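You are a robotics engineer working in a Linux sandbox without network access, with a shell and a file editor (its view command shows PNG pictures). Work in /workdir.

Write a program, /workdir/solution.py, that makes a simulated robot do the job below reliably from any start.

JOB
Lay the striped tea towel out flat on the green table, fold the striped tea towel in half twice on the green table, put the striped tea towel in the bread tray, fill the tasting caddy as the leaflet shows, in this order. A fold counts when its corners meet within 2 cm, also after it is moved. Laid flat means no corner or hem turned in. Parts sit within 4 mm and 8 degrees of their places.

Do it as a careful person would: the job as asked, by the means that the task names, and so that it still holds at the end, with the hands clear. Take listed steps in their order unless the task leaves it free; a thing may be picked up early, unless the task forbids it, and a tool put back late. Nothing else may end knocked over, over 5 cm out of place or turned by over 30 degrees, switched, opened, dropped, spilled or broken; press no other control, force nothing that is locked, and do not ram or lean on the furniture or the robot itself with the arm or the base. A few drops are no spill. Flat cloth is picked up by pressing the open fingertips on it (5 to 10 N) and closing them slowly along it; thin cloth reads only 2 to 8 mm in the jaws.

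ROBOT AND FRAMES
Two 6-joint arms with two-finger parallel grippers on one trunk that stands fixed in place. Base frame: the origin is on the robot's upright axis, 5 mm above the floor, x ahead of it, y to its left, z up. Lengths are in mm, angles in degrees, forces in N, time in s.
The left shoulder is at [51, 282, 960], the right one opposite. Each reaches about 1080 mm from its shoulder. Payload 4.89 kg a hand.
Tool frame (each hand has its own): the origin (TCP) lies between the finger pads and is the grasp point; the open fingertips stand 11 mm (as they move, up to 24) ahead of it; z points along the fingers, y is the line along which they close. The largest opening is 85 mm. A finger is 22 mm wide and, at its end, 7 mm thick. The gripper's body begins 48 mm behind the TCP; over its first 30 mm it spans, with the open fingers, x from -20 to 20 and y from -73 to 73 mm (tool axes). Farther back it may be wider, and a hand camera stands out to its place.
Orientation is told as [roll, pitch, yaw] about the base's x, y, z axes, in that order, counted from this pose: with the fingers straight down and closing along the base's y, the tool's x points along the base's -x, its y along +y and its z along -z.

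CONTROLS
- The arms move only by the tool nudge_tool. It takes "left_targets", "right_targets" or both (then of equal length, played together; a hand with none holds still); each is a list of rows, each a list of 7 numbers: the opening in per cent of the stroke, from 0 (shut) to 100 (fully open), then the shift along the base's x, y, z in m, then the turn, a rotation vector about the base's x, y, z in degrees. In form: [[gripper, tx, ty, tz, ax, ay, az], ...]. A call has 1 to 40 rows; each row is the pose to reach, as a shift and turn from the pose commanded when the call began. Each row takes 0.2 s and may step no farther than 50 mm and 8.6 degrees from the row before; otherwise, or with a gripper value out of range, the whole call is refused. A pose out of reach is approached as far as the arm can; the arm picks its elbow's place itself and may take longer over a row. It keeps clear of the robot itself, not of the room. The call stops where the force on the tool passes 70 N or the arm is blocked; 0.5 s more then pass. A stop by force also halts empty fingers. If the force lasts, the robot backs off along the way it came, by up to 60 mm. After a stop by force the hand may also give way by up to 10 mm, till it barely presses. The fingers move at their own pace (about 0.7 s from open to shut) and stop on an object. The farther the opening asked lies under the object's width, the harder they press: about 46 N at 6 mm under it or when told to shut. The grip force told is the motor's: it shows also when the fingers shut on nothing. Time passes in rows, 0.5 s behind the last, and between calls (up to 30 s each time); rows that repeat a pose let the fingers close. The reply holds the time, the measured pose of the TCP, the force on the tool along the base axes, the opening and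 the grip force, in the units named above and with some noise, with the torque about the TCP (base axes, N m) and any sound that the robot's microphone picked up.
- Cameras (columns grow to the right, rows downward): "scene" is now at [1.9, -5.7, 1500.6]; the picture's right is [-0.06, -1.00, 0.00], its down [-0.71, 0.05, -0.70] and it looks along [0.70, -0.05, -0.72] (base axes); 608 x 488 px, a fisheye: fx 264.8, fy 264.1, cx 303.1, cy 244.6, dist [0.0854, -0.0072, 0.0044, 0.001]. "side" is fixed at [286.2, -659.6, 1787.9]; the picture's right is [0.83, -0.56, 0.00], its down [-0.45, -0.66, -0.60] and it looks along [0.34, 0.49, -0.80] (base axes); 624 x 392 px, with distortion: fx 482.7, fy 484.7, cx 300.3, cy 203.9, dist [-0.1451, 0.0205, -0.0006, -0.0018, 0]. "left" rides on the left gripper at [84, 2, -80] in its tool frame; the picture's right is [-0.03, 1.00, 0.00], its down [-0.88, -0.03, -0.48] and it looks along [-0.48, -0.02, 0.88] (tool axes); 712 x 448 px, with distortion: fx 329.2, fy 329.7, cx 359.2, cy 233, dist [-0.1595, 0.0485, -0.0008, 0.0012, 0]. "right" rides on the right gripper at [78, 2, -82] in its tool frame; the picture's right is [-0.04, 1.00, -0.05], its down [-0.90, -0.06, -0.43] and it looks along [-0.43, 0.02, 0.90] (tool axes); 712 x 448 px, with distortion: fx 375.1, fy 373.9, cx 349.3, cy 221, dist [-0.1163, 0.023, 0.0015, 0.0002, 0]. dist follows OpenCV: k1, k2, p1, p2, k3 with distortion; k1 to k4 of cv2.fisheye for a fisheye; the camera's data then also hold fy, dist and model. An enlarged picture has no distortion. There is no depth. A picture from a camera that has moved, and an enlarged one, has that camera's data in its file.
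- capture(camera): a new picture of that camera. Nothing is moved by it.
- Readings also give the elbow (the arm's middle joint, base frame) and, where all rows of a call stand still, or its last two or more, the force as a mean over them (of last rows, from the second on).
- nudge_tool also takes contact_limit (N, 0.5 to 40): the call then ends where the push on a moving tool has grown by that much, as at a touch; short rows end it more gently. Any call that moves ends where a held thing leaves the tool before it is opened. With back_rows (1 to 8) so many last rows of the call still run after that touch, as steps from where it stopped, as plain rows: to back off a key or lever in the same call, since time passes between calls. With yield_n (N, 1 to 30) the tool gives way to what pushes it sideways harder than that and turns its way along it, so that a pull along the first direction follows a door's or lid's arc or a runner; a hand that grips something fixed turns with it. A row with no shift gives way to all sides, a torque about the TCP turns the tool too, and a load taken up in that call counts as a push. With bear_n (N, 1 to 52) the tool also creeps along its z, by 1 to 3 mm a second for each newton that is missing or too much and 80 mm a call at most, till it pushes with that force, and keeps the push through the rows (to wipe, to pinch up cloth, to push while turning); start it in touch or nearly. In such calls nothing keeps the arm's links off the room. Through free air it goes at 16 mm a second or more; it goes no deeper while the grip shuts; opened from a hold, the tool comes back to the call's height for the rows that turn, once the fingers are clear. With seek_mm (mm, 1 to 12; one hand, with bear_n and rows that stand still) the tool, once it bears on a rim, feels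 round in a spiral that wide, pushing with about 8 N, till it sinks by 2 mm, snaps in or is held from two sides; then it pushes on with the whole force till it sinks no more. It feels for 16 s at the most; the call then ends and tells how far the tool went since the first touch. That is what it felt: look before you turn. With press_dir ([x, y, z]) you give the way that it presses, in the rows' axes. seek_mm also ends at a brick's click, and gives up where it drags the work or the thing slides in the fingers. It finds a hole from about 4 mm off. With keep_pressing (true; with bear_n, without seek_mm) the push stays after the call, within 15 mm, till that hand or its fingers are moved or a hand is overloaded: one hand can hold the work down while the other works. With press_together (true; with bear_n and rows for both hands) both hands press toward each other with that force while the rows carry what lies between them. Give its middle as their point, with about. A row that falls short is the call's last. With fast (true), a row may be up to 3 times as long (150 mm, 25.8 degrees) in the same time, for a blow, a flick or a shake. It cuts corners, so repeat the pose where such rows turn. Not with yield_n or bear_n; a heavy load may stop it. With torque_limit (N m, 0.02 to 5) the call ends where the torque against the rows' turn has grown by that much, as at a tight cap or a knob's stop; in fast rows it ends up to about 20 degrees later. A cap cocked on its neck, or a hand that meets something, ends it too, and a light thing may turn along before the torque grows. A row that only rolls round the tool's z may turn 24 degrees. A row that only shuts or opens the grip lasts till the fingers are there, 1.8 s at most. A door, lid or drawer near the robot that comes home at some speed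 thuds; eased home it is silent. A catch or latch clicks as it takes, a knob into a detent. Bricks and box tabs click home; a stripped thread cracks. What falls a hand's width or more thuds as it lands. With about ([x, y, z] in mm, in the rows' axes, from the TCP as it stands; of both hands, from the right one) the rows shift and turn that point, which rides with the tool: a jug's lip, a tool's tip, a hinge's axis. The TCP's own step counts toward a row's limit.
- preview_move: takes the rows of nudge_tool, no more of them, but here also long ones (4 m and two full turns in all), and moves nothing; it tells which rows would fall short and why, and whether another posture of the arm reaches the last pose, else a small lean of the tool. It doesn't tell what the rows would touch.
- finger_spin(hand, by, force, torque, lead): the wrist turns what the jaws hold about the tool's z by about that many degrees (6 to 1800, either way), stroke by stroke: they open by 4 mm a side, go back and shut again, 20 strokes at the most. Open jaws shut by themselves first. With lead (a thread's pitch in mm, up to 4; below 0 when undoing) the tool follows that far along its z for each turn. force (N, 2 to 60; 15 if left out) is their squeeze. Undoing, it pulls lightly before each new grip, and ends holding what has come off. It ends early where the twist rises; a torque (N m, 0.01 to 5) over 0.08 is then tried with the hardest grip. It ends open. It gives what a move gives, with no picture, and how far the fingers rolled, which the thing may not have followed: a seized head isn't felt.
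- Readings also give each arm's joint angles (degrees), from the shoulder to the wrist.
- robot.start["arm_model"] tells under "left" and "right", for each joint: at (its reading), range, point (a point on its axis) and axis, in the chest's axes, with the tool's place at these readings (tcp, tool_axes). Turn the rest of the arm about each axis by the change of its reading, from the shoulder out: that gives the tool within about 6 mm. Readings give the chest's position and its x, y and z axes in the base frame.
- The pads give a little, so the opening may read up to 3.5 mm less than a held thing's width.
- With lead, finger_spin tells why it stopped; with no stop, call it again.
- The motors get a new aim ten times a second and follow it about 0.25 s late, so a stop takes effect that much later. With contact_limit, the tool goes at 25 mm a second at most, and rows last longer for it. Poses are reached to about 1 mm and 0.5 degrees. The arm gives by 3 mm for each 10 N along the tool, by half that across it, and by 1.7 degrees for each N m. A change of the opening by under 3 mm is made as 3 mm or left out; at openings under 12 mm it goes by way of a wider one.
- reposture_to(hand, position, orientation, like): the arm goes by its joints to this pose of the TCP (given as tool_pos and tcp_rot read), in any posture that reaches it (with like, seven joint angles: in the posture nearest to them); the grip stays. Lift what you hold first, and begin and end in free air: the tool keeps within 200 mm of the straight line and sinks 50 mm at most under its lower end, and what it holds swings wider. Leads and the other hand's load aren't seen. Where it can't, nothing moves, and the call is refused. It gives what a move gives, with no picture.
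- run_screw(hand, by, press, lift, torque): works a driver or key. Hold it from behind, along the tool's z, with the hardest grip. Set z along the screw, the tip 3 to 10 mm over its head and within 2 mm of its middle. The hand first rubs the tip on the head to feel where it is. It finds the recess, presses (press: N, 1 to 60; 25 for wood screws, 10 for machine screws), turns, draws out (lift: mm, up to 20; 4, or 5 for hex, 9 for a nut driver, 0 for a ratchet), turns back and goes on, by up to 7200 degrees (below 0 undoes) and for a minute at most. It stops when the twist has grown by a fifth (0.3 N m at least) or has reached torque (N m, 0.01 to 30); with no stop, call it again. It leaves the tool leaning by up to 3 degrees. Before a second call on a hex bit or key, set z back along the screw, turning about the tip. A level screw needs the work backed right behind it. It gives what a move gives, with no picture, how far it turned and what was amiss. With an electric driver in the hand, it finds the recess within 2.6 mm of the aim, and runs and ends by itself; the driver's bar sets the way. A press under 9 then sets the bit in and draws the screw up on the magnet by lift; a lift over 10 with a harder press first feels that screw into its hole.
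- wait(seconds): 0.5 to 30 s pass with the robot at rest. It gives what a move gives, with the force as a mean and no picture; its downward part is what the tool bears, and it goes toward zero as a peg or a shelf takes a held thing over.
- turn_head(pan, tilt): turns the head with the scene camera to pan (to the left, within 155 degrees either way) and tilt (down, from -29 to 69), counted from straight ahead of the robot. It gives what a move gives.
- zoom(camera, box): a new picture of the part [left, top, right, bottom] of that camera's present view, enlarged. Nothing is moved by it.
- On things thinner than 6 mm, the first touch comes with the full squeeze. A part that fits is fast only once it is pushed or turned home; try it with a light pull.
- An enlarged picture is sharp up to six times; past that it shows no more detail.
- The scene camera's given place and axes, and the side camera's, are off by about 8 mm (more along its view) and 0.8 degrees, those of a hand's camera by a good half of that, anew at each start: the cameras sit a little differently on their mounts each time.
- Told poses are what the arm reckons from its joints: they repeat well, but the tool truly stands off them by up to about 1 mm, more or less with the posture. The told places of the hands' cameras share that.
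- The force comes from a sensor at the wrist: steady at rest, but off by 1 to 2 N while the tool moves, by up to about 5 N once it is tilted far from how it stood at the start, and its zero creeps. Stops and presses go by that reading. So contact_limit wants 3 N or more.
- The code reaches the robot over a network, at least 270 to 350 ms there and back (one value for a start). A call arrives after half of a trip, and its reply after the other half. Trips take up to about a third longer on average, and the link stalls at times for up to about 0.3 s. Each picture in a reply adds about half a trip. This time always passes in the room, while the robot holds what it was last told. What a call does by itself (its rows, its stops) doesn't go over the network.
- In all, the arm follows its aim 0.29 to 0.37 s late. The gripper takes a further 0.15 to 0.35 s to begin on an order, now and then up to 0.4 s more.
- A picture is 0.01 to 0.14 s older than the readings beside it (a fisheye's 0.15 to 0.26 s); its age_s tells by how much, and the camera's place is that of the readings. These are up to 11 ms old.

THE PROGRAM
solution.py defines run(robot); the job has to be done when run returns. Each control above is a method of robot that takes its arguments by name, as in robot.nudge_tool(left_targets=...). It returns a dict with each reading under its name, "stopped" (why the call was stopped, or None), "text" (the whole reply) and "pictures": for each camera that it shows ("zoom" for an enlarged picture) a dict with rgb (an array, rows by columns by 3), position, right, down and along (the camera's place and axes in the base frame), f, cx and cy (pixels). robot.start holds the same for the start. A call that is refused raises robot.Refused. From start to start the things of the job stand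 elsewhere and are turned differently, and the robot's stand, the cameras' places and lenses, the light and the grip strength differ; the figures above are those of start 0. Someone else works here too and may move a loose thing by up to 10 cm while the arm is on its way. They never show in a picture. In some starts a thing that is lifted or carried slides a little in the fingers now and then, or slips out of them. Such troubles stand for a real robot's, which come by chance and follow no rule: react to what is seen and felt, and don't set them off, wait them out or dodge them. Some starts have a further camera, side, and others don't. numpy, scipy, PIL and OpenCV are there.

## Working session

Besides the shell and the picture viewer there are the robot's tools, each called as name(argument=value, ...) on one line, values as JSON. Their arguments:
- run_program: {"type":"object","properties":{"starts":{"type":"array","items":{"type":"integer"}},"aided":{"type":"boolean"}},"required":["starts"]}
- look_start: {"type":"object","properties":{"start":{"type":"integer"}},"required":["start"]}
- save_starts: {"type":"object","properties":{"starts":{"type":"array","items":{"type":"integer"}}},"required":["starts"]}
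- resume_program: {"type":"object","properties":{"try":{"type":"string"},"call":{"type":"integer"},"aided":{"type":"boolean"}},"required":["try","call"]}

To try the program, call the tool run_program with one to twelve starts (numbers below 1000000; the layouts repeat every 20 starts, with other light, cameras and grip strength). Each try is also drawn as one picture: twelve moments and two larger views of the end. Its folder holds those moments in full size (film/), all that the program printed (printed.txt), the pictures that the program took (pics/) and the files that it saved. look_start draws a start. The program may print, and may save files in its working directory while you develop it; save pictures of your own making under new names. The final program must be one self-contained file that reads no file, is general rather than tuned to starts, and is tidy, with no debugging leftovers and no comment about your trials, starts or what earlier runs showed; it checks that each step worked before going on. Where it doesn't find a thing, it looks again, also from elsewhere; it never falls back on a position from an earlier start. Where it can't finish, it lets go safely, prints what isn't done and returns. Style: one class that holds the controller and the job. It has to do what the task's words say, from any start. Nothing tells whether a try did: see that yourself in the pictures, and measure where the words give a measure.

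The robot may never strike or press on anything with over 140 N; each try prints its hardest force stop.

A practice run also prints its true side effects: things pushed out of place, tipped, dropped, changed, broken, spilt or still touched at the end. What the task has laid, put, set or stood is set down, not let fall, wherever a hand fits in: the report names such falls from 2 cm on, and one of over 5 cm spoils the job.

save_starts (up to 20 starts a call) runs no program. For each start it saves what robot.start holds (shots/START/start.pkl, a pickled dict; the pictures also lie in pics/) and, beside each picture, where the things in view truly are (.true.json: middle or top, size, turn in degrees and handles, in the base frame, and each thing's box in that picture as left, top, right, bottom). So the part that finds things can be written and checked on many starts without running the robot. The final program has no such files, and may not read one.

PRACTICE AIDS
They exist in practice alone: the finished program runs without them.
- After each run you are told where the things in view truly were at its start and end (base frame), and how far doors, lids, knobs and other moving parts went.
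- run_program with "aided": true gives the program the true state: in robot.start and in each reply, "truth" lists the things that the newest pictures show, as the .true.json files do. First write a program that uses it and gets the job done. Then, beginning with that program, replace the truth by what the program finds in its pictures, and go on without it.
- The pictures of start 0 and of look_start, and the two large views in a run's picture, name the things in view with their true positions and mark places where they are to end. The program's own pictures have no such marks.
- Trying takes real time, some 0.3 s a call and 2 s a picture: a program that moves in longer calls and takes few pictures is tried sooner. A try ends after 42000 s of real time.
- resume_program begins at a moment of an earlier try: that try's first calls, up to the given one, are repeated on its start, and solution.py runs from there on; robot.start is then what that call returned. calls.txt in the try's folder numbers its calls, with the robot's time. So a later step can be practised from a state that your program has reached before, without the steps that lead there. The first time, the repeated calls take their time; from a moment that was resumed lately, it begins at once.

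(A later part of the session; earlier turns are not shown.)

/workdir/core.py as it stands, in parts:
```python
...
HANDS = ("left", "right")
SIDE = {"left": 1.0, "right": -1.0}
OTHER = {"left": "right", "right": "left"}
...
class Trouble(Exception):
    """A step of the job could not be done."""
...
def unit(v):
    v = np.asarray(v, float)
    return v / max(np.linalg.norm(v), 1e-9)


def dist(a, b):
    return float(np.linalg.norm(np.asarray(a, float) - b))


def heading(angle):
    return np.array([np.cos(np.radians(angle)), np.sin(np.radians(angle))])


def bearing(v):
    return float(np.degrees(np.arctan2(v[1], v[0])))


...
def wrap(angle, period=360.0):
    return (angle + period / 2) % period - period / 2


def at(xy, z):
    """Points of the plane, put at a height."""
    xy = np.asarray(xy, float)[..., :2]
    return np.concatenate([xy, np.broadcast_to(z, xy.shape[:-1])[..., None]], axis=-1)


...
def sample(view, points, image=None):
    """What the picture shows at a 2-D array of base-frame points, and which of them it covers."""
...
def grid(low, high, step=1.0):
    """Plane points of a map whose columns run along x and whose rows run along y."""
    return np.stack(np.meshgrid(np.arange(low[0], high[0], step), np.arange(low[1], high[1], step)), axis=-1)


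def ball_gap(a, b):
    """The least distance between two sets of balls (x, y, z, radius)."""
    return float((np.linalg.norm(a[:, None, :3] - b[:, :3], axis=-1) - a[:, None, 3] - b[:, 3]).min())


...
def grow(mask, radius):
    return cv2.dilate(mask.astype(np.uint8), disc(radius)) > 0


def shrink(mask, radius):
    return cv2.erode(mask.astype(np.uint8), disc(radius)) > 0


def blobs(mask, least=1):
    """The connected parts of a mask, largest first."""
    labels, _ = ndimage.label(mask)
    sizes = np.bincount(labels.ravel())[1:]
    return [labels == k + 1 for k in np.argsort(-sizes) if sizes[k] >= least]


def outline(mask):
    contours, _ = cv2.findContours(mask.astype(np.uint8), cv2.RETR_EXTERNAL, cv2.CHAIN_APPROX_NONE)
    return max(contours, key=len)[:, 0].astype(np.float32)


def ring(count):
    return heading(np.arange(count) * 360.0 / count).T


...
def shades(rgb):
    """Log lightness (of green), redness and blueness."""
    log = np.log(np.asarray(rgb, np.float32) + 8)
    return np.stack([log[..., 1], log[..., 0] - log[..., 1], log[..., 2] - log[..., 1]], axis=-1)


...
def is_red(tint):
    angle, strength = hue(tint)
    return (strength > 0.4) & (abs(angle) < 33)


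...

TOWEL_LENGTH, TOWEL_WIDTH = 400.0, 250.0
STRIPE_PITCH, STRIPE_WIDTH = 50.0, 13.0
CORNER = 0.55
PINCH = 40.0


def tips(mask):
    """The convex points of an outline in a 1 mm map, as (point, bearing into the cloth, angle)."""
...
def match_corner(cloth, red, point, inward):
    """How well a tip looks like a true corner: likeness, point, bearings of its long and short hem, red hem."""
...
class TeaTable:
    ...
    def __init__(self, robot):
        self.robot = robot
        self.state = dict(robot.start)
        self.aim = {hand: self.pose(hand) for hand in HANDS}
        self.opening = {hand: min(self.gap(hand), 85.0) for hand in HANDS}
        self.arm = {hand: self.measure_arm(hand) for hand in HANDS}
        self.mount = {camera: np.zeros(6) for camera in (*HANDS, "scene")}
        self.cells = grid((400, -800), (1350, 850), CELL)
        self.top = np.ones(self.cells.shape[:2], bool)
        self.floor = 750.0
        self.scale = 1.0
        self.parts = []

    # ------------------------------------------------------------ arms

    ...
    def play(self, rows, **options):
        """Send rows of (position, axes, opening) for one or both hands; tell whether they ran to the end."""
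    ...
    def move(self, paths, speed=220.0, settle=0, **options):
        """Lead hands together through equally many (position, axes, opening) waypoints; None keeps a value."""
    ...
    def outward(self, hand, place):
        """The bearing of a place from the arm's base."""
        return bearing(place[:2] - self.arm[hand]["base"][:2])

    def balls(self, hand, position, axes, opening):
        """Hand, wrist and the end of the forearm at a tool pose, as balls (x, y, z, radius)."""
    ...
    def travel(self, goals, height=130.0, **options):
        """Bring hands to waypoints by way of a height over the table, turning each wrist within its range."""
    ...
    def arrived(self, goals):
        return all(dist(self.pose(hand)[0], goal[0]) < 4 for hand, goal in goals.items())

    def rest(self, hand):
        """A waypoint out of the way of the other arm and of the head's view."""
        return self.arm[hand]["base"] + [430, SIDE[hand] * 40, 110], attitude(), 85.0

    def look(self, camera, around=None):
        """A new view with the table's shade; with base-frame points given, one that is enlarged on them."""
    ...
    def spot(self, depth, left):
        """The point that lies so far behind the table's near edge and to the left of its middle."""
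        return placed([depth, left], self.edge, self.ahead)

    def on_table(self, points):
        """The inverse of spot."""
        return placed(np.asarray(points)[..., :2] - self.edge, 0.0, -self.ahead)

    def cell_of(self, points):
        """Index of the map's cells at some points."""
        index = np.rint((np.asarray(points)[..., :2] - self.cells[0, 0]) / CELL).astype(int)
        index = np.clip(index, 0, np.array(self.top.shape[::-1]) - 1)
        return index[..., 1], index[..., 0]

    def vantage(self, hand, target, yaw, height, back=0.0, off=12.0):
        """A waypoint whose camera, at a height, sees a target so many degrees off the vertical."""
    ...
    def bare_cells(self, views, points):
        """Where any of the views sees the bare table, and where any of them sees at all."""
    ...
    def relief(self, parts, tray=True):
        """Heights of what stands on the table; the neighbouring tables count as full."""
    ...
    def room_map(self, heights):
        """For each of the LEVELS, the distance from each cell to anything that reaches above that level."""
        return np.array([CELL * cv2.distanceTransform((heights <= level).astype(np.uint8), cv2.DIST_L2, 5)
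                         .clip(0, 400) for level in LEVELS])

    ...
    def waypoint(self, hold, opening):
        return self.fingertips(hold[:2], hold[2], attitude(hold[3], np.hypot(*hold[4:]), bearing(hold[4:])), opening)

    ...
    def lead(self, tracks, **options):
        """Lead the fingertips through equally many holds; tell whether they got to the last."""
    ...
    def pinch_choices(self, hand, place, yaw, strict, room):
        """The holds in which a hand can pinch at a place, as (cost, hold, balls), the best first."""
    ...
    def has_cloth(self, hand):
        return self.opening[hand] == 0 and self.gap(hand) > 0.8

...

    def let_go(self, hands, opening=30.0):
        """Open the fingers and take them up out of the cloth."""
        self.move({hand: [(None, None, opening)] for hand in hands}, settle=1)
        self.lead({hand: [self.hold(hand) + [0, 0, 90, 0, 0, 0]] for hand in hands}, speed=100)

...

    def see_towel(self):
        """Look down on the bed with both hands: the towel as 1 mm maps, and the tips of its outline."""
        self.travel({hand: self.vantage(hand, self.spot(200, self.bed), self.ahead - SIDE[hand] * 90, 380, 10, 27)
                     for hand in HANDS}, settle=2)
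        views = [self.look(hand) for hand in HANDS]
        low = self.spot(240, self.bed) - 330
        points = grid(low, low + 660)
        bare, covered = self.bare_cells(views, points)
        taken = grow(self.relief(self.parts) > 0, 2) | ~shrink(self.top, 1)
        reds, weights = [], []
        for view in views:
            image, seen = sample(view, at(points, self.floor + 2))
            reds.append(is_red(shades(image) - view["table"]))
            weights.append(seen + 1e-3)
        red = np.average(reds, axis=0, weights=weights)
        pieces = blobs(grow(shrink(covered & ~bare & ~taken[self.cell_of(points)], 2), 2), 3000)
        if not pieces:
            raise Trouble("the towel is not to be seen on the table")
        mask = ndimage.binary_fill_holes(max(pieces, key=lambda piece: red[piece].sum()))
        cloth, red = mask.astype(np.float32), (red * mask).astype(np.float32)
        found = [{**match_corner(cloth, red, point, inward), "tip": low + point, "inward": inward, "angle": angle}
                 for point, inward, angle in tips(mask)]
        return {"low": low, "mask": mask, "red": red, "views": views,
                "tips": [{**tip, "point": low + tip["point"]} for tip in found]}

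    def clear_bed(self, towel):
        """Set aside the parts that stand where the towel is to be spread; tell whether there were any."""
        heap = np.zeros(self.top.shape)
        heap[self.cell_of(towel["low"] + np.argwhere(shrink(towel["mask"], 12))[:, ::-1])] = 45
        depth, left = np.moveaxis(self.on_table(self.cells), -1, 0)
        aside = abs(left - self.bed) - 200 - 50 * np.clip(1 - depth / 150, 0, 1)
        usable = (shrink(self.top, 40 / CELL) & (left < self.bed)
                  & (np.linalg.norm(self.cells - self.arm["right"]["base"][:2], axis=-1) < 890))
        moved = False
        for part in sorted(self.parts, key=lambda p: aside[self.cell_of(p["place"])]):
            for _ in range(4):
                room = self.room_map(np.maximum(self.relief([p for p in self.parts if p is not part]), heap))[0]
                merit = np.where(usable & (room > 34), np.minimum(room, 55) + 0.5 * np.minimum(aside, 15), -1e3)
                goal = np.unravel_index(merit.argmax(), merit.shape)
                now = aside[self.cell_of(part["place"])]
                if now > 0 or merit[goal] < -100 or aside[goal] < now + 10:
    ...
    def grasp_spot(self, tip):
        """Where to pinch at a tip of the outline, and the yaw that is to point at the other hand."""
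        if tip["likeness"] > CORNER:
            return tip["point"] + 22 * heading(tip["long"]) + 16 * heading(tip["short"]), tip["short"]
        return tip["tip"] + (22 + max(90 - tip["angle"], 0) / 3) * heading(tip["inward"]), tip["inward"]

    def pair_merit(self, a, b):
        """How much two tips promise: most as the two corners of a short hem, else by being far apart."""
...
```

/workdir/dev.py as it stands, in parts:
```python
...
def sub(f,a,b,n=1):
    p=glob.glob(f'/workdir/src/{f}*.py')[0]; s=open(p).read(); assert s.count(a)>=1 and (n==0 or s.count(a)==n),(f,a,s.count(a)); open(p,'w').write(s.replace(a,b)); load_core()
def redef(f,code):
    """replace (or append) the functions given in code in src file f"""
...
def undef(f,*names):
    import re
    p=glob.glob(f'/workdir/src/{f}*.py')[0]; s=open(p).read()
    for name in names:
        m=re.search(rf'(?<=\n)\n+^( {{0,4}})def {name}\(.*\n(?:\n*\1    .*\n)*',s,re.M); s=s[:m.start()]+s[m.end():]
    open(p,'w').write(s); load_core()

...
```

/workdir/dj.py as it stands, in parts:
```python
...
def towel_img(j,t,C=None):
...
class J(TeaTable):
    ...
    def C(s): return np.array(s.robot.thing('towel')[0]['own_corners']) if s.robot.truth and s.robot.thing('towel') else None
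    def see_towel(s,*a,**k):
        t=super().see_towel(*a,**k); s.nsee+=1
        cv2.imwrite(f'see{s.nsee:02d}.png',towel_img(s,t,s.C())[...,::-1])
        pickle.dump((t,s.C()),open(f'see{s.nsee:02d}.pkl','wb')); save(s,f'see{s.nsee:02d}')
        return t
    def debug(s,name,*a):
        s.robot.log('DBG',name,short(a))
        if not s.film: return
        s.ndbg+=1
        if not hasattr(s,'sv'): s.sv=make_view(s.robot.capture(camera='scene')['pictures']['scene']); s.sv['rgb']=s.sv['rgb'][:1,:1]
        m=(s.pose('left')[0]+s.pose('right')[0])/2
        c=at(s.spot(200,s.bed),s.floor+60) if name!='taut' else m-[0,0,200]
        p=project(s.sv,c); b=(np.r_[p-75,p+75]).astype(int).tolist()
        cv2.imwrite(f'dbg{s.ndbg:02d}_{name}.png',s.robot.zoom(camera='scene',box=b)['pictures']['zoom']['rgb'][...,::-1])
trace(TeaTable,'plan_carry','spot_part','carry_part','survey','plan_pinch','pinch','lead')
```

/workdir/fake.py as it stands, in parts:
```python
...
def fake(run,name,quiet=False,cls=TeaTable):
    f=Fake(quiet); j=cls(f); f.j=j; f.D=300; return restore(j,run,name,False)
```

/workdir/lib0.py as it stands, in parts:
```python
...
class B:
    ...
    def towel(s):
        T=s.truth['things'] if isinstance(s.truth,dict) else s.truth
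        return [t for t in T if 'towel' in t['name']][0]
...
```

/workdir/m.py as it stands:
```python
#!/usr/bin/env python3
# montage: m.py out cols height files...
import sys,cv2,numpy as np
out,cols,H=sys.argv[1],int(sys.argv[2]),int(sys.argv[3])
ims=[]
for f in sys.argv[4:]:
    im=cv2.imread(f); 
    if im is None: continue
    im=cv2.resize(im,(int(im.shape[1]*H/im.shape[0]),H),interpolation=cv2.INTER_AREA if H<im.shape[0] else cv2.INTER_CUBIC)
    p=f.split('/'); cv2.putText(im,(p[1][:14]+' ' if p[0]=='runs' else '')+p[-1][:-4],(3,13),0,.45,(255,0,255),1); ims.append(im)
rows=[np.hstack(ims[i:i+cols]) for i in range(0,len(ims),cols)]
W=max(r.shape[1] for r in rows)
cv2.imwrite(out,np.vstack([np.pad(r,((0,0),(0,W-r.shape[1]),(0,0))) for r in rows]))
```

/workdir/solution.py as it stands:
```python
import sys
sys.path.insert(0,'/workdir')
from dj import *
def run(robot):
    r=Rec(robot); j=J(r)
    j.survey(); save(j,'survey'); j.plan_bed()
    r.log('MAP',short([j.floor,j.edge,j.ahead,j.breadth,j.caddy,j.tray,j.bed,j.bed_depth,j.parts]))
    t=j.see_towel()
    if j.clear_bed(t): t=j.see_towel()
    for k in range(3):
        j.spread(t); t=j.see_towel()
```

View /workdir/v/a.png

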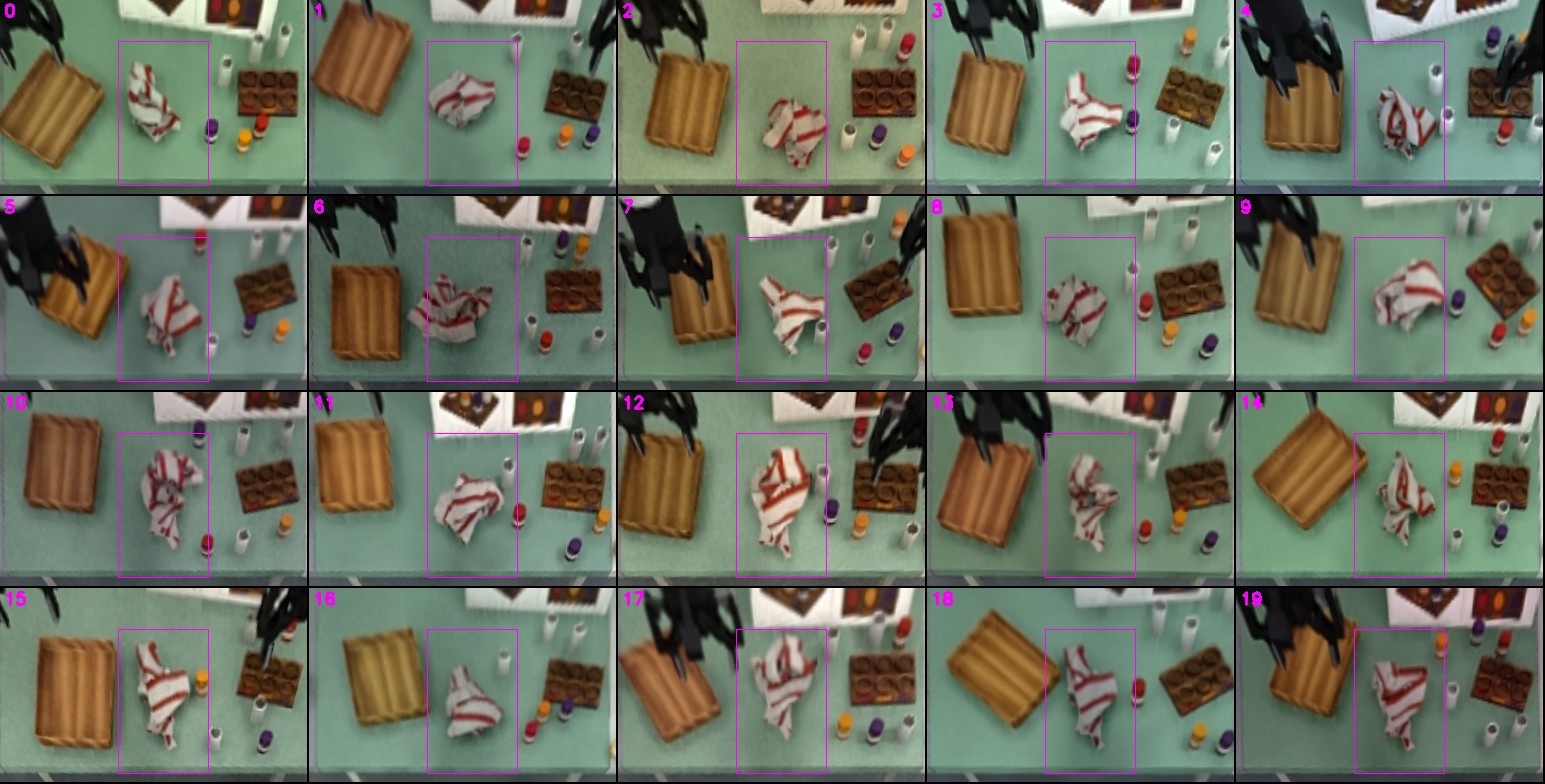

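```bash
cd /workdir && python3 - <<'E'
from dev import *
undef('r_','spread','debug')
redef('q_','''
    def plan_pinch(self, spots, hands=HANDS, strict=0.3):
        """Hands and holds, in the order of one or two (place, yaw) spots, for pinching there; or None."""
        room, plans = self.room_map(self.relief(self.parts)), []
        for order in itertools.permutations(hands, len(spots)):
            crossed = -sum(SIDE[hand] * self.on_table(place)[1] for hand, (place, _) in zip(order, spots))
            if crossed > 60 and len(spots) > 1:
                continue
            choices = [self.pinch_choices(hand, *spot, strict, room) for hand, spot in zip(order, spots)]
            if len(spots) == 1:
                other = OTHER[order[0]]
                pose = (*self.aim[other], 0.0) if self.has_cloth(other) else self.rest(other)
                choices.append([(0.0, None, self.balls(other, *pose))])
            for pick in sorted(itertools.product(*choices), key=lambda p: p[0][0] + p[1][0]):
                if ball_gap(pick[0][2], pick[1][2]) > 16:
                    plans.append((pick[0][0] + pick[1][0] + 0.2 * crossed,
                                  {hand: choice[1] for hand, choice in zip(order, pick)}))
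                    break
        return min(plans, key=lambda plan: plan[0], default=(0, None))[1]

    def hover(self, holds):
        """Bring open hands over their holds; a hand with nothing to do rests."""
        goals = {hand: self.rest(hand) for hand in HANDS if not self.has_cloth(hand)}
        for hand, hold in holds.items():
            goals[hand] = self.waypoint(hold + [-10, 35 * SIDE[hand], 110, 0, 0, 0], PINCH)
        self.travel(goals, settle=1)

    def pinch(self, holds):
        """From above, press the open fingertips on the cloth and close them; tell whether all have hold of it."""
        paths = {hand: [self.waypoint(hold + [0, 0, height, 0, 0, 0], PINCH) for height in (50, 14)]
                 for hand, hold in holds.items()}
        self.move(paths, speed=120)
        if not self.arrived({hand: path[-1] for hand, path in paths.items()}):
            return False
        self.play({hand: [(*self.aim[hand], PINCH)] * 6 + [(*self.aim[hand], 0.0)] * 2 for hand in holds},
                  bear_n=7, press_dir=[0, 0, -1])
        return all(self.has_cloth(hand) for hand in holds)

    def holders(self):
        return [hand for hand in HANDS if self.has_cloth(hand)]
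''')
sub('q_','def let_go(self, hands, opening=30.0)','def let_go(self, hands, opening=PINCH)')
redef('r_','''
    def see_towel(self):
        """Look down on the bed with both hands."""
        self.travel({hand: self.vantage(hand, self.spot(200, self.bed), self.ahead - SIDE[hand] * 90, 380, 10, 27)
                     for hand in HANDS}, settle=2)
        return self.read_towel([self.look(hand) for hand in HANDS])

    def read_towel(self, views):
        """The towel as 1 mm maps of its cloth and its stripes, and the tips of its outline."""
        low = self.spot(240, self.bed) - 330
        points = grid(low, low + 660)
        bare, covered = self.bare_cells(views, points)
        taken = grow(self.relief(self.parts) > 0, 1) | ~self.top
        reds, weights = [], []
        for view in views:
            image, seen = sample(view, at(points, self.floor + 2))
            reds.append(is_red(shades(image) - view["table"]))
            weights.append(seen + 1e-3)
        red = np.average(reds, axis=0, weights=weights)
        pieces = blobs(grow(shrink(covered & ~bare & ~taken[self.cell_of(points)], 3), 3), 3000)
        mask = ndimage.binary_fill_holes(max(pieces, key=lambda piece: red[piece].sum(), default=red < 0))
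        cloth, red = mask.astype(np.float32), (red * mask).astype(np.float32)
        found = [{**match_corner(cloth, red, point, inward), "tip": low + point, "inward": inward, "angle": angle}
                 for point, inward, angle in (tips(mask) if pieces else [])]
        return {"low": low, "mask": mask, "red": red, "views": views,
                "tips": [{**tip, "point": low + tip["point"]} for tip in found]}

    def take_two_tips(self, towel):
        """Pinch the most promising two tips; tell the grasps that hold."""
        for pair in sorted(itertools.combinations(towel["tips"], 2), key=lambda p: -self.pair_merit(*p))[:25]:
            spots = [self.grasp_spot(tip) for tip in pair]
            holds = self.plan_pinch(spots) if dist(spots[0][0], spots[1][0]) > 70 else None
            if holds:
                self.hover(holds)
                self.pinch(holds)
                for hand, tip, (_, yaw) in zip(holds, pair, spots):
                    self.note_grasp(hand, tip, yaw)
                    if not self.has_cloth(hand):
                        self.take_tip(hand, tip)
                return
        raise Trouble("the towel offers no hold")

    def note_grasp(self, hand, tip, yaw):
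        """Remember how surely a hand has a corner, and how the corner is turned in its fingers."""
        self.grasp[hand] = {"likeness": tip["likeness"],
                            "twist": wrap(self.hold(hand)[3] - yaw) if tip["likeness"] > CORNER else 0.0}

    def take_tip(self, hand, tip):
        """Pinch a tip with one hand after a close look at it, farther in after a miss; tell whether it holds."""
        for deeper in (0, 8, 16):
            holds = self.plan_pinch([self.grasp_spot(tip)], [hand])
            if not holds:
                return False
            self.hover(holds)
            near = [t for t in self.read_towel([self.look(hand)])["tips"] if dist(t["tip"], tip["tip"]) < 50]
            if not near:
                return False
            tip = max(near, key=lambda t: t["likeness"] - dist(t["tip"], tip["tip"]) / 300)
            place, yaw = self.grasp_spot(tip)
            first, holds = holds, self.plan_pinch([(place + deeper * heading(tip["inward"]), yaw)], [hand])
            if not holds:
                return False
            if abs(holds[hand][3] - first[hand][3]) > 25:
                self.hover(holds)
            if self.pinch(holds):
                self.note_grasp(hand, tip, yaw)
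                return True
        return False

    def abreast(self, hand, depth, height, span):
        """The hold of one of two hands that are side by side over the bed, turned to suit its corner."""
        yaw = -SIDE[hand] * 90 + self.grasp[hand]["twist"]
        place = self.spot(depth, self.bed + SIDE[hand] * span / 2)
        straight = self.outward(hand, self.spot(200, self.bed + SIDE[hand] * 120)) + SIDE[hand] * 10
        return np.array([*place, height, straight + np.clip(wrap(self.ahead + yaw - straight), -150, 150), 0, 0])

    def draw(self, *stages, **options):
        """Lead both hands abreast through stages of (depth, height, span); tell whether both kept the cloth."""
        self.lead({hand: [self.abreast(hand, *stage) for stage in stages] for hand in HANDS}, **options)
        return len(self.holders()) == 2

    def stretch(self):
        """Lift the towel with both hands and pull it taut between them; tell their distance, or 0 if one lost it."""
        tracks = {hand: [np.maximum(self.hold(hand), [-1e4, -1e4, 120, -1e4, -1e4, -1e4])] for hand in HANDS}
        middle, line = (tracks["left"][0] + tracks["right"][0])[:2] / 2, (tracks["left"][0] - tracks["right"][0])[:2]
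        span = np.linalg.norm(line)
        for share, hand in itertools.product(np.linspace(0.25, 1, 4), HANDS):
            hold = tracks[hand][0] + share * (self.abreast(hand, 70, HIGH, span) - tracks[hand][0])
            hold[:2] = (middle + share * (self.spot(70, self.bed) - middle)
                        + SIDE[hand] * span / 2 * heading(bearing(line) + share * wrap(self.ahead + 90 - bearing(line))))
            tracks[hand].append(hold)
        self.lead(tracks, speed=180, settle=2)
        if len(self.holders()) < 2 or not self.draw((70, HIGH, 500), speed=15, contact_limit=3.5):
            return 0.0
        span = dist(*(self.hold(hand)[:2] for hand in HANDS)) - 6
        self.debug("taut", span, self.grasp)
        return span

    def pull_over_edge(self, span, depth):
        """Let the towel hang before the table and draw it on over the edge, which smooths it, up to a depth."""
        narrow = min(span, TOWEL_WIDTH)
        return (self.draw((70, HIGH, span), (-70, HIGH, span), (-60, 150, span), speed=160)
                and self.draw((40, 75, span), (150, 70, min(span, 360)), (260, 50, narrow), (depth, 20, narrow),
                              (depth, 10, narrow), speed=120))

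    def trail(self, hand):
        """Let the towel hang from one hand and lay it down on the move, so that its lowest corner trails."""
        other = OTHER[hand]
        self.travel({other: self.rest(other)})
        for stages in ([(20, 500, 0)], [(20, 500, 0), (230, 390, 0), (min(self.bed_depth - 50, 390), 210, 170)]):
            self.lead({hand: [self.abreast(hand, *stage) for stage in stages]}, speed=110, settle=4)
            if not self.has_cloth(hand):
                return False
        return True

    def fetch_corner(self):
        """With a hand that can be spared, pinch the corner that trails on the table; tell whether it holds."""
        holders = {hand: self.hold(hand)[:2] for hand in self.holders()}
        view = self.look("scene", at(self.spot(200, self.bed) + 250 * ring(8), self.floor))
        reach = min(self.on_table(place)[0] for place in holders.values()) - 110
        trailing = [tip for tip in self.read_towel([view])["tips"] if self.on_table(tip["tip"])[0] < reach]
        if not trailing:
            return False
        corner = max(trailing, key=lambda tip: tip["likeness"] - self.on_table(tip["tip"])[0] / 600)
        if len(holders) == 2 and corner["likeness"] < CORNER - 0.1:
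            return False
        keeper = max(holders, key=lambda hand: unit(holders[hand] - corner["point"]) @ heading(corner["short"]))
        if len(holders) == 2:
            self.let_go([OTHER[keeper]])
        return self.take_tip(OTHER[keeper], corner)

    def put_down(self):
        """Lower whatever cloth is held onto the bed and let it go."""
        hands = self.holders()
        if hands and max(self.hold(hand)[2] for hand in hands) > 25:
            if len(hands) == 1:
                self.travel({OTHER[hands[0]]: self.rest(OTHER[hands[0]])})
            span = min(dist(*(self.hold(hand)[:2] for hand in HANDS)), 200) * (len(hands) - 1)
            stages = [(80, HIGH, span), (340, 30, span)]
            self.lead({hand: [self.abreast(hand, *stage) for stage in stages] for hand in hands}, speed=150)
        if hands:
            self.let_go(hands)

    def spread(self, towel):
        """Work from any two tips to the corners of a short hem, and lay the towel out by these.

        Hung from one hand, the towel's lowest point is a corner. Stretched along a diagonal, its other
        corners hang free, and each one's short hem leads to one of the hands.
        """
        self.take_two_tips(towel)
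        for _ in range(7):
            span = self.stretch() if len(self.holders()) == 2 else 0.0
            if span > 0.82 * np.hypot(TOWEL_LENGTH, TOWEL_WIDTH):
                for grasp in self.grasp.values():
                    grasp["likeness"] = max(grasp["likeness"], CORNER)
            if span > 0.7 * TOWEL_WIDTH and all(grasp["likeness"] >= CORNER for grasp in self.grasp.values()):
                last = span < 1.1 * TOWEL_WIDTH
                laid = self.pull_over_edge(span, min(self.bed_depth - 32, TOWEL_LENGTH) if last else 350)
                self.debug("laid", span)
                if laid and last:
                    break
            elif span:
                worse = min(HANDS, key=lambda hand: self.grasp[hand]["likeness"])
                self.draw((70, 500, min(span, 200)), speed=150)
                self.move({worse: [(None, None, 60.0)]}, settle=2)
            if not self.holders() or len(self.holders()) == 1 and not self.trail(*self.holders()):
                break
            if not self.fetch_corner():
                break
        self.put_down()

    def debug(self, *a):
        pass
''')
sub('d_','PINCH = 40.0\n','PINCH = 40.0\nHIGH = 450.0\n')
sub('d_','400.0, 250.0','415.0, 260.0'); sub('d_','50.0, 13.0','52.0, 13.5')
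sub('m_','        self.parts = []\n','        self.parts = []\n        self.grasp = {}\n')
s=open('dj.py').read()
s=s.replace('''    def see_towel(s,*a,**k):
        t=super().see_towel(*a,**k); s.nsee+=1
        cv2.imwrite(f'see{s.nsee:02d}.png',towel_img(s,t,s.C())[...,::-1])''','''    def read_towel(s,*a,**k):
        t=super().read_towel(*a,**k); s.nsee+=1
        kind='top' if len(a[0])>1 else 'head' if a[0][0]['origin'][2]>1400 else 'close'
        cv2.imwrite(f'see{s.nsee:02d}_{kind}.png',towel_img(s,t,s.C())[...,::-1])''')
s=s.replace("s.ndbg+=1","s.nsee+=1").replace("f'dbg{s.ndbg:02d}_{name}.png'","f'see{s.nsee:02d}_{name}.png'")
s=s.replace("'plan_pinch','pinch','lead')","'pinch','take_tip','fetch_corner','trail','spread')")
open('dj.py','w').write(s)
E
sed -i 's/for k in range(3):/for k in range(2):/' solution.py
cat > t9.py <<'E'
from fake import *
for run in sorted(glob.glob('runs/008*')):
  for D in (440,300,225):
    j=fake(run[5:],'see02',True); j.robot.D=D; j.grasp={}
    t=pickle.load(open(run+'/see02.pkl','rb'))[0]; t2=pickle.load(open(run+'/see05.pkl','rb'))[0]
    j.look=lambda *a:None; j.read_towel=lambda v:t2
    n=[0]; f=j.fetch_corner
    def fc():
        n[0]+=1; j.robot.D=225 if D==440 else 440
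        return n[0]<2 and f()
    j.fetch_corner=fc; j.bed_depth+=0
    j.spread(t); print(run,D,j.robot.bad,j.robot.n,round(j.robot.t))
E
python3 t9.py
```

```text
runs/008_start0 440 [] 10 37
runs/008_start0 300 [] 19 61
runs/008_start0 225 [] 19 58
runs/008_start10 440 [] 9 35
runs/008_start10 300 [] 19 60
runs/008_start10 225 [] 19 57
runs/008_start12 440 [] 18 56
runs/008_start12 300 [] 19 62
runs/008_start12 225 [] 19 59
runs/008_start27 440 [] 10 30
runs/008_start27 300 [] 19 57
runs/008_start27 225 [] 19 54
runs/008_start28 440 [] 19 55
runs/008_start28 300 [(10, [121.0, -3.0, 23.0, 0.0]), (11, [106.0, -10.0, 16.0, 0.0])] 20 57
runs/008_start28 225 [(10, [121.0, -3.0, 23.0, 0.0]), (11, [106.0, -10.0, 16.0, 0.0])] 20 54
runs/008_start38 440 [] 18 57
runs/008_start38 300 [] 19 58
runs/008_start38 225 [] 19 56
```

```bash
cd /workdir && python3 -c "
from dev import *
sub('m_','[430, SIDE[hand] * 40, 110]','[420, SIDE[hand] * 110, 110]')"
```

```text
(no output)
```

run_program(starts=[0,10,12,27,28,38], aided=true)

```text
start 0: the program ran to its end; ended at 322 s after 118 calls; force stops 0; side effects: none; picture: runs/009_start0/film.png
truly, at the start (base frame, mm): striped tea towel middle [772.0, 56.0, 761.0], its own corners [[882.0, 35.0, 736.0], [822.0, 92.0, 739.0], [730.0, -36.0, 736.0], [674.0, 41.0, 758.0]], 15% lying open; green table top [872.0, 38.0, 735.0], turned -92.0 degrees; bread tray top [768.0, 340.0, 740.0], turned -126.0 degrees; strawberry jam jar middle [692.0, -264.0, 757.0], turned -157.0 degrees; spoon pot middle [850.0, -169.0, 759.0], turned 168.0 degrees; marmalade jar middle [652.0, -214.0, 757.0], turned -177.0 degrees; spoon pot middle [916.0, -262.0, 759.0], turned -167.0 degrees; blueberry jam jar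 middle [685.0, -122.0, 757.0], turned -146.0 degrees; spoon pot middle [934.0, -337.0, 759.0], turned -165.0 degrees; bread tray middle [768.0, 340.0, 750.0], turned -126.0 degrees; collar middle [632.0, -658.0, 742.0], turned -168.0 degrees; collar middle [589.0, -791.0, 742.0], turned 173.0 degrees; green tea mini bagel middle [638.0, -569.0, 747.0], turned 57.0 degrees; plain mini bagel middle [601.0, -485.0, 747.0], turned -170.0 degrees
truly, at the end (base frame, mm): striped tea towel middle [840.0, 16.0, 757.0], its own corners [[827.0, 79.0, 736.0], [733.0, -4.0, 755.0], [877.0, -14.0, 760.0], [773.0, 93.0, 805.0]], 23% lying open; green table top [872.0, 38.0, 735.0], turned -92.0 degrees; bread tray top [768.0, 340.0, 740.0], turned -126.0 degrees; strawberry jam jar middle [692.0, -264.0, 757.0], turned -157.0 degrees; spoon pot middle [686.0, -343.0, 759.0], turned 157.0 degrees; marmalade jar middle [599.0, -291.0, 757.0], turned -163.0 degrees; spoon pot middle [916.0, -262.0, 759.0], turned -167.0 degrees; blueberry jam jar middle [616.0, -363.0, 757.0], turned -166.0 degrees; spoon pot middle [934.0, -337.0, 759.0], turned -165.0 degrees; tasting caddy middle [806.0, -296.0, 746.0], turned -93.0 degrees; bread tray middle [768.0, 340.0, 750.0], turned -126.0 degrees; leaflet middle [1109.0, -107.0, 876.0], turned -101.0 degrees; cocoa mini bagel middle [725.0, -485.0, 747.0], turned -84.0 degrees

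start 10: the program ran to its end; ended at 327 s after 117 calls; force stops 0; side effects: none; picture: runs/009_start10/film.png
truly, at the start (base frame, mm): striped tea towel middle [790.0, -7.0, 759.0], its own corners [[894.0, -24.0, 739.0], [862.0, -93.0, 739.0], [637.0, -25.0, 739.0], [741.0, 52.0, 760.0]], 21% lying open; green table top [874.0, 30.0, 738.0], turned -93.0 degrees; bread tray top [880.0, 292.0, 743.0], turned -99.0 degrees; strawberry jam jar middle [619.0, -113.0, 759.0], turned 172.0 degrees; spoon pot middle [924.0, -352.0, 761.0], turned 155.0 degrees; marmalade jar middle [664.0, -339.0, 759.0], turned 163.0 degrees; spoon pot middle [911.0, -229.0, 761.0], turned -173.0 degrees; blueberry jam jar middle [938.0, -106.0, 759.0], turned -179.0 degrees; spoon pot middle [622.0, -213.0, 761.0], turned -159.0 degrees; tasting caddy middle [797.0, -301.0, 749.0], turned -80.0 degrees; bread tray middle [880.0, 292.0, 753.0], turned -99.0 degrees; cocoa mini bagel middle [761.0, -499.0, 750.0], turned -81.0 degrees; plain mini bagel middle [662.0, -508.0, 750.0], turned -130.0 degrees; dowel middle [867.0, -522.0, 815.0], turned -171.0 degrees; dowel middle [878.0, -571.0, 815.0], turned -171.0 degrees; plain mini bagel middle [748.0, -579.0, 750.0], turned 168.0 degrees
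truly, at the end (base frame, mm): striped tea towel middle [819.0, 17.0, 760.0], its own corners [[729.0, -102.0, 740.0], [763.0, 94.0, 747.0], [728.0, 45.0, 779.0], [911.0, -36.0, 759.0]], 29% lying open; green table top [874.0, 30.0, 738.0], turned -93.0 degrees; bread tray top [880.0, 292.0, 743.0], turned -99.0 degrees; strawberry jam jar middle [595.0, -365.0, 759.0], turned 149.0 degrees; spoon pot middle [924.0, -352.0, 761.0], turned 155.0 degrees; marmalade jar middle [664.0, -339.0, 759.0], turned 163.0 degrees; spoon pot middle [911.0, -229.0, 761.0], turned -173.0 degrees; blueberry jam jar middle [597.0, -292.0, 759.0], turned 145.0 degrees; spoon pot middle [668.0, -268.0, 761.0], turned -165.0 degrees; tasting caddy middle [797.0, -301.0, 749.0], turned -80.0 degrees; bread tray middle [880.0, 292.0, 753.0], turned -99.0 degrees; leaflet middle [1106.0, -210.0, 881.0], turned -91.0 degrees

start 12: the program ran to its end; ended at 266 s after 97 calls; force stops 0; side effects: none; picture: runs/009_start12/film.png
truly, at the start (base frame, mm): striped tea towel middle [774.0, 44.0, 761.0], its own corners [[884.0, 17.0, 740.0], [787.0, 8.0, 740.0], [627.0, 6.0, 740.0], [735.0, 89.0, 767.0]], 21% lying open; green table top [867.0, 81.0, 739.0], turned -88.0 degrees; bread tray top [785.0, 396.0, 745.0], turned -97.0 degrees; strawberry jam jar middle [948.0, -168.0, 762.0], turned 168.0 degrees; spoon pot middle [805.0, -65.0, 765.0], turned 164.0 degrees; marmalade jar middle [682.0, -178.0, 762.0], turned 175.0 degrees; spoon pot middle [657.0, -316.0, 765.0], turned -175.0 degrees; blueberry jam jar middle [720.0, -94.0, 762.0], turned -162.0 degrees; spoon pot middle [952.0, -334.0, 765.0], turned 161.0 degrees; bread tray middle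 [785.0, 396.0, 755.0], turned -97.0 degrees; plain mini bagel middle [675.0, -408.0, 751.0], turned -89.0 degrees; tasting caddy middle [813.0, -253.0, 751.0], turned -92.0 degrees; cocoa mini bagel middle [765.0, -437.0, 751.0], turned -75.0 degrees
truly, at the end (base frame, mm): striped tea towel middle [841.0, 95.0, 743.0], its own corners [[945.0, 227.0, 740.0], [945.0, -35.0, 742.0], [611.0, -7.0, 746.0], [710.0, 263.0, 744.0]], 72% lying open; green table top [867.0, 81.0, 739.0], turned -88.0 degrees; bread tray top [785.0, 396.0, 745.0], turned -97.0 degrees; strawberry jam jar middle [948.0, -168.0, 762.0], turned 168.0 degrees; spoon pot middle [620.0, -250.0, 765.0], turned 136.0 degrees; marmalade jar middle [682.0, -178.0, 762.0], turned 175.0 degrees; spoon pot middle [657.0, -316.0, 765.0], turned -175.0 degrees; blueberry jam jar middle [693.0, -249.0, 762.0], turned -174.0 degrees; spoon pot middle [952.0, -334.0, 765.0], turned 161.0 degrees; bread tray middle [785.0, 396.0, 755.0], turned -97.0 degrees; tasting caddy middle [813.0, -253.0, 751.0], turned -92.0 degrees; leaflet middle [1110.0, -115.0, 868.0], turned -85.0 degrees; dowel middle [912.0, -411.0, 821.0], turned -151.0 degrees

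start 27: the program ran to its end; ended at 406 s after 141 calls; force stops 0; side effects: none; picture: runs/009_start27/film.png
truly, at the start (base frame, mm): striped tea towel middle [770.0, -120.0, 747.0], its own corners [[891.0, -66.0, 741.0], [789.0, -95.0, 732.0], [660.0, -137.0, 732.0], [789.0, -89.0, 774.0]], 19% lying open; green table top [901.0, -70.0, 731.0], turned -95.0 degrees; bread tray top [857.0, 142.0, 736.0], turned -86.0 degrees; strawberry jam jar middle [618.0, -327.0, 751.0], turned 173.0 degrees; spoon pot middle [921.0, -249.0, 754.0], turned 158.0 degrees; marmalade jar middle [986.0, -453.0, 751.0], turned 148.0 degrees; spoon pot middle [923.0, -354.0, 754.0], turned 163.0 degrees; blueberry jam jar middle [668.0, -420.0, 751.0], turned 176.0 degrees; spoon pot middle [690.0, -204.0, 754.0], turned 173.0 degrees; plain mini bagel middle [621.0, -528.0, 742.0], turned -133.0 degrees; green tea mini bagel middle [628.0, -678.0, 742.0], turned 71.0 degrees; bread tray middle [857.0, 142.0, 747.0], turned -86.0 degrees; cocoa mini bagel middle [758.0, -581.0, 742.0], turned -60.0 degrees; tasting caddy middle [821.0, -390.0, 741.0], turned -66.0 degrees; plain mini bagel middle [744.0, -670.0, 742.0], turned -173.0 degrees
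truly, at the end (base frame, mm): striped tea towel middle [885.0, -157.0, 738.0], its own corners [[661.0, -97.0, 736.0], [778.0, -174.0, 764.0], [951.0, -283.0, 746.0], [963.0, 2.0, 735.0]], 56% lying open; green table top [901.0, -70.0, 731.0], turned -95.0 degrees; bread tray top [857.0, 142.0, 736.0], turned -86.0 degrees; strawberry jam jar middle [614.0, -370.0, 751.0], turned 168.0 degrees; spoon pot middle [605.0, -453.0, 754.0], turned 143.0 degrees; marmalade jar middle [986.0, -453.0, 751.0], turned 148.0 degrees; spoon pot middle [923.0, -354.0, 754.0], turned 163.0 degrees; blueberry jam jar middle [668.0, -420.0, 751.0], turned 176.0 degrees; spoon pot middle [725.0, -463.0, 754.0], turned 150.0 degrees; bread tray middle [857.0, 142.0, 747.0], turned -86.0 degrees; tasting caddy middle [821.0, -390.0, 741.0], turned -66.0 degrees; leaflet middle [1119.0, -202.0, 854.0], turned -86.0 degrees; dowel middle [889.0, -599.0, 808.0], turned -172.0 degrees; plain mini bagel middle [621.0, -528.0, 742.0], turned -133.0 degrees; cocoa mini bagel middle [758.0, -581.0, 742.0], turned -60.0 degrees

start 28: the program ran to its end; ended at 506 s after 174 calls; force stops 0; side effects: none; picture: runs/009_start28/film.png
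truly, at the start (base frame, mm): striped tea towel middle [746.0, 143.0, 756.0], its own corners [[779.0, 180.0, 735.0], [713.0, 240.0, 735.0], [708.0, 189.0, 735.0], [730.0, 151.0, 801.0]], 19% lying open; green table top [865.0, 149.0, 734.0], turned -84.0 degrees; bread tray top [839.0, 434.0, 739.0], turned -80.0 degrees; strawberry jam jar middle [763.0, -53.0, 757.0], turned -166.0 degrees; spoon pot middle [836.0, -3.0, 760.0], turned 158.0 degrees; marmalade jar middle [692.0, -131.0, 757.0], turned -141.0 degrees; spoon pot middle [991.0, -39.0, 760.0], turned -170.0 degrees; blueberry jam jar middle [670.0, -247.0, 757.0], turned -155.0 degrees; spoon pot middle [977.0, -155.0, 760.0], turned -150.0 degrees; plain mini bagel middle [710.0, -378.0, 746.0], turned -93.0 degrees; bread tray middle [839.0, 434.0, 748.0], turned -80.0 degrees; cocoa mini bagel middle [799.0, -381.0, 746.0], turned -64.0 degrees; tasting caddy middle [843.0, -178.0, 746.0], turned -72.0 degrees; green tea mini bagel middle [701.0, -490.0, 746.0], turned 94.0 degrees; plain mini bagel middle [851.0, -450.0, 746.0], turned -169.0 degrees; dowel middle [968.0, -404.0, 808.0], turned -150.0 degrees
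truly, at the end (base frame, mm): striped tea towel middle [814.0, 117.0, 742.0], its own corners [[679.0, 4.0, 736.0], [961.0, -10.0, 735.0], [671.0, 167.0, 735.0], [906.0, 287.0, 735.0]], 43% lying open; green table top [865.0, 149.0, 734.0], turned -84.0 degrees; bread tray top [839.0, 434.0, 739.0], turned -80.0 degrees; strawberry jam jar middle [724.0, -197.0, 757.0], turned -92.0 degrees; spoon pot middle [740.0, -275.0, 760.0], turned 141.0 degrees; marmalade jar middle [692.0, -131.0, 757.0], turned -141.0 degrees; spoon pot middle [638.0, -180.0, 760.0], turned -167.0 degrees; blueberry jam jar middle [670.0, -247.0, 757.0], turned -155.0 degrees; spoon pot middle [977.0, -155.0, 760.0], turned -150.0 degrees; tasting caddy middle [843.0, -178.0, 746.0], turned -72.0 degrees; bread tray middle [839.0, 434.0, 748.0], turned -80.0 degrees; leaflet middle [1159.0, -32.0, 862.0], turned -77.0 degrees

start 38: the program ran to its end; ended at 387 s after 134 calls; force stops 0; side effects: none; picture: runs/009_start38/film.png
truly, at the start (base frame, mm): striped tea towel middle [777.0, 68.0, 767.0], its own corners [[897.0, 78.0, 748.0], [808.0, 113.0, 748.0], [634.0, 13.0, 748.0], [756.0, 102.0, 796.0]], 20% lying open; green table top [875.0, 84.0, 747.0], turned -89.0 degrees; bread tray top [832.0, 305.0, 752.0], turned -40.0 degrees; strawberry jam jar middle [769.0, -78.0, 770.0], turned -179.0 degrees; spoon pot middle [978.0, -132.0, 773.0], turned -140.0 degrees; marmalade jar middle [649.0, -251.0, 770.0], turned 150.0 degrees; spoon pot middle [934.0, -218.0, 773.0], turned -142.0 degrees; blueberry jam jar middle [634.0, -329.0, 770.0], turned -149.0 degrees; spoon pot middle [1053.0, -334.0, 773.0], turned -164.0 degrees; plain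 mini bagel middle [635.0, -407.0, 758.0], turned -106.0 degrees
truly, at the end (base frame, mm): striped tea towel middle [833.0, 7.0, 757.0], its own corners [[706.0, -85.0, 765.0], [946.0, -157.0, 774.0], [696.0, 43.0, 748.0], [914.0, 144.0, 769.0]], 40% lying open; green table top [875.0, 84.0, 747.0], turned -89.0 degrees; bread tray top [832.0, 305.0, 752.0], turned -40.0 degrees; strawberry jam jar middle [704.0, -327.0, 770.0], turned 164.0 degrees; spoon pot middle [707.0, -268.0, 773.0], turned 175.0 degrees; marmalade jar middle [649.0, -251.0, 770.0], turned 150.0 degrees; spoon pot middle [934.0, -218.0, 773.0], turned -142.0 degrees; blueberry jam jar middle [634.0, -329.0, 770.0], turned -149.0 degrees; spoon pot middle [1053.0, -334.0, 773.0], turned -164.0 degrees; tasting caddy middle [829.0, -254.0, 759.0], turned -59.0 degrees; bread tray middle [832.0, 305.0, 762.0], turned -40.0 degrees; dowel middle [923.0, -453.0, 822.0], turned 174.0 degrees; leaflet middle [1146.0, -82.0, 871.0], turned -84.0 degrees; plain mini bagel middle [635.0, -407.0, 758.0], turned -106.0 degrees; cocoa mini bagel middle [745.0, -471.0, 758.0], turned -27.0 degrees; dowel middle [915.0, -498.0, 822.0], turned 174.0 degrees
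```

```bash
cd /workdir; cat > story.py <<'E'
#!/usr/bin/env python3
import sys,glob,re
for d in sorted(glob.glob('runs/'+sys.argv[1]+'*')):
    out=[]
    for l in open(d+'/log.txt'):
        if l.startswith('STATE see'): out.append('['+l.split()[1][3:]+']')
        elif l.startswith('DBG'): out.append(l.split()[1]+':'+'/'.join(re.findall(r'-?\d+\.?\d*',l)[:5]))
        elif l.startswith('>>') and l.split()[1] not in('plan_carry','spot_part','survey'):
            r=l.rsplit('= ',1)[1].split()[0]
            if r!='True' or l.split()[1] in('trail',): out.append(l.split()[1]+'='+r[:5])
        elif 'TXT' in l: out.append(l.split()[0]+' '+l.split('TXT')[1][:110])
        elif 'STOP' in l and 'contact_limit' not in l: out.append(l.split()[0]+' '+l.split('STOP')[1].strip()[:80])
    print(d[5:],' '.join(out))
E
python3 story.py 009; rm -f v/*.png; python3 m.py v/a.png 8 215 $(ls runs/009_start{10,12,38}/see*.png | grep -v see0[12])
```

```text
009_start0 [01] [02] taut:155.21/0.37/0.0/0.3/0.0 trail=True [04] fetch_corner=False spread=None [05] taut:419.72/0.32/0.0/0.37/0.0 laid:419.72 [08] [09] taut:182.41/0.55/0.0/0.52/0.0 trail=True [11] fetch_corner=False spread=None [12]
009_start10 [01] [02] taut:431.27/0.3/0.0/0.23/0.0 laid:431.27 [05] [06] taut:174.66/0.55/0.0/0.59/0.18 trail=True [08] fetch_corner=False spread=None [09] taut:302.34/0.49/0.0/0.32/0.0 trail=True [11] fetch_corner=False spread=None [12]
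009_start12 [01] [02] taut:419.01/0.41/0.0/0.4/0.0 laid:419.01 [05] fetch_corner=False spread=None [06] taut:480.32/0.46/0.0/0.32/0.0 laid:480.32 [09] [10] taut:236.72/0.72/0.08/0.55/0.0 laid:236.72 spread=None [13]
009_start27 [01] [02] taut:180.76/0.46/0.0/0.6/-15.08 trail=True [04] fetch_corner=False spread=None [05] taut:343.02/0.24/0.0/0.51/0.0 trail=True [07] [08] taut:283.11/0.61/0.06/0.51/0.0 trail=True [10] [11] taut:423.33/0.61/0.06/0.79/0.14 laid:423.33 [14] [15] taut:258.02/0.73/0.13/0.79/0.14 laid:258.02 spread=None [18]
009_start28 [01] carry_part=False [02] taut:230.04/0.27/0.0/0.51/0.0 trail=True [04] fetch_corner=False spread=None [05] taut:314.59/0.25/0.0/0.48/0.0 trail=True [07] [08] pinch=False [09] trail=True [10] [11] taut:336.1/0.72/-0.01/0.48/0.0 trail=True [13] [14] taut:383.13/0.72/-0.01/0.25/0.0 trail=True [16] [17] taut:485.2/0.72/-0.01/0.4/0.0 laid:485.2 [20] [21] pinch=False [22] pinch=False [23] pinch=False take_tip=False fetch_corner=False spread=None [24]
009_start38 [01] [02] taut:345.91/0.39/0.0/0.31/0.0 trail=True [04] [05] taut:377.61/0.39/0.0/0.78/-0.27 trail=True [07] [08] taut:456.97/0.81/0.1/0.78/-0.27 laid:456.97 [11] [12] taut:244.5/0.81/0.1/0.65/-0.09 laid:244.5 spread=None [15] pinch=False [16] pinch=False [17] taut:453.38/0.44/0.0/0.73/30.15 laid:453.38 [20] fetch_corner=False spread=None [21]
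```

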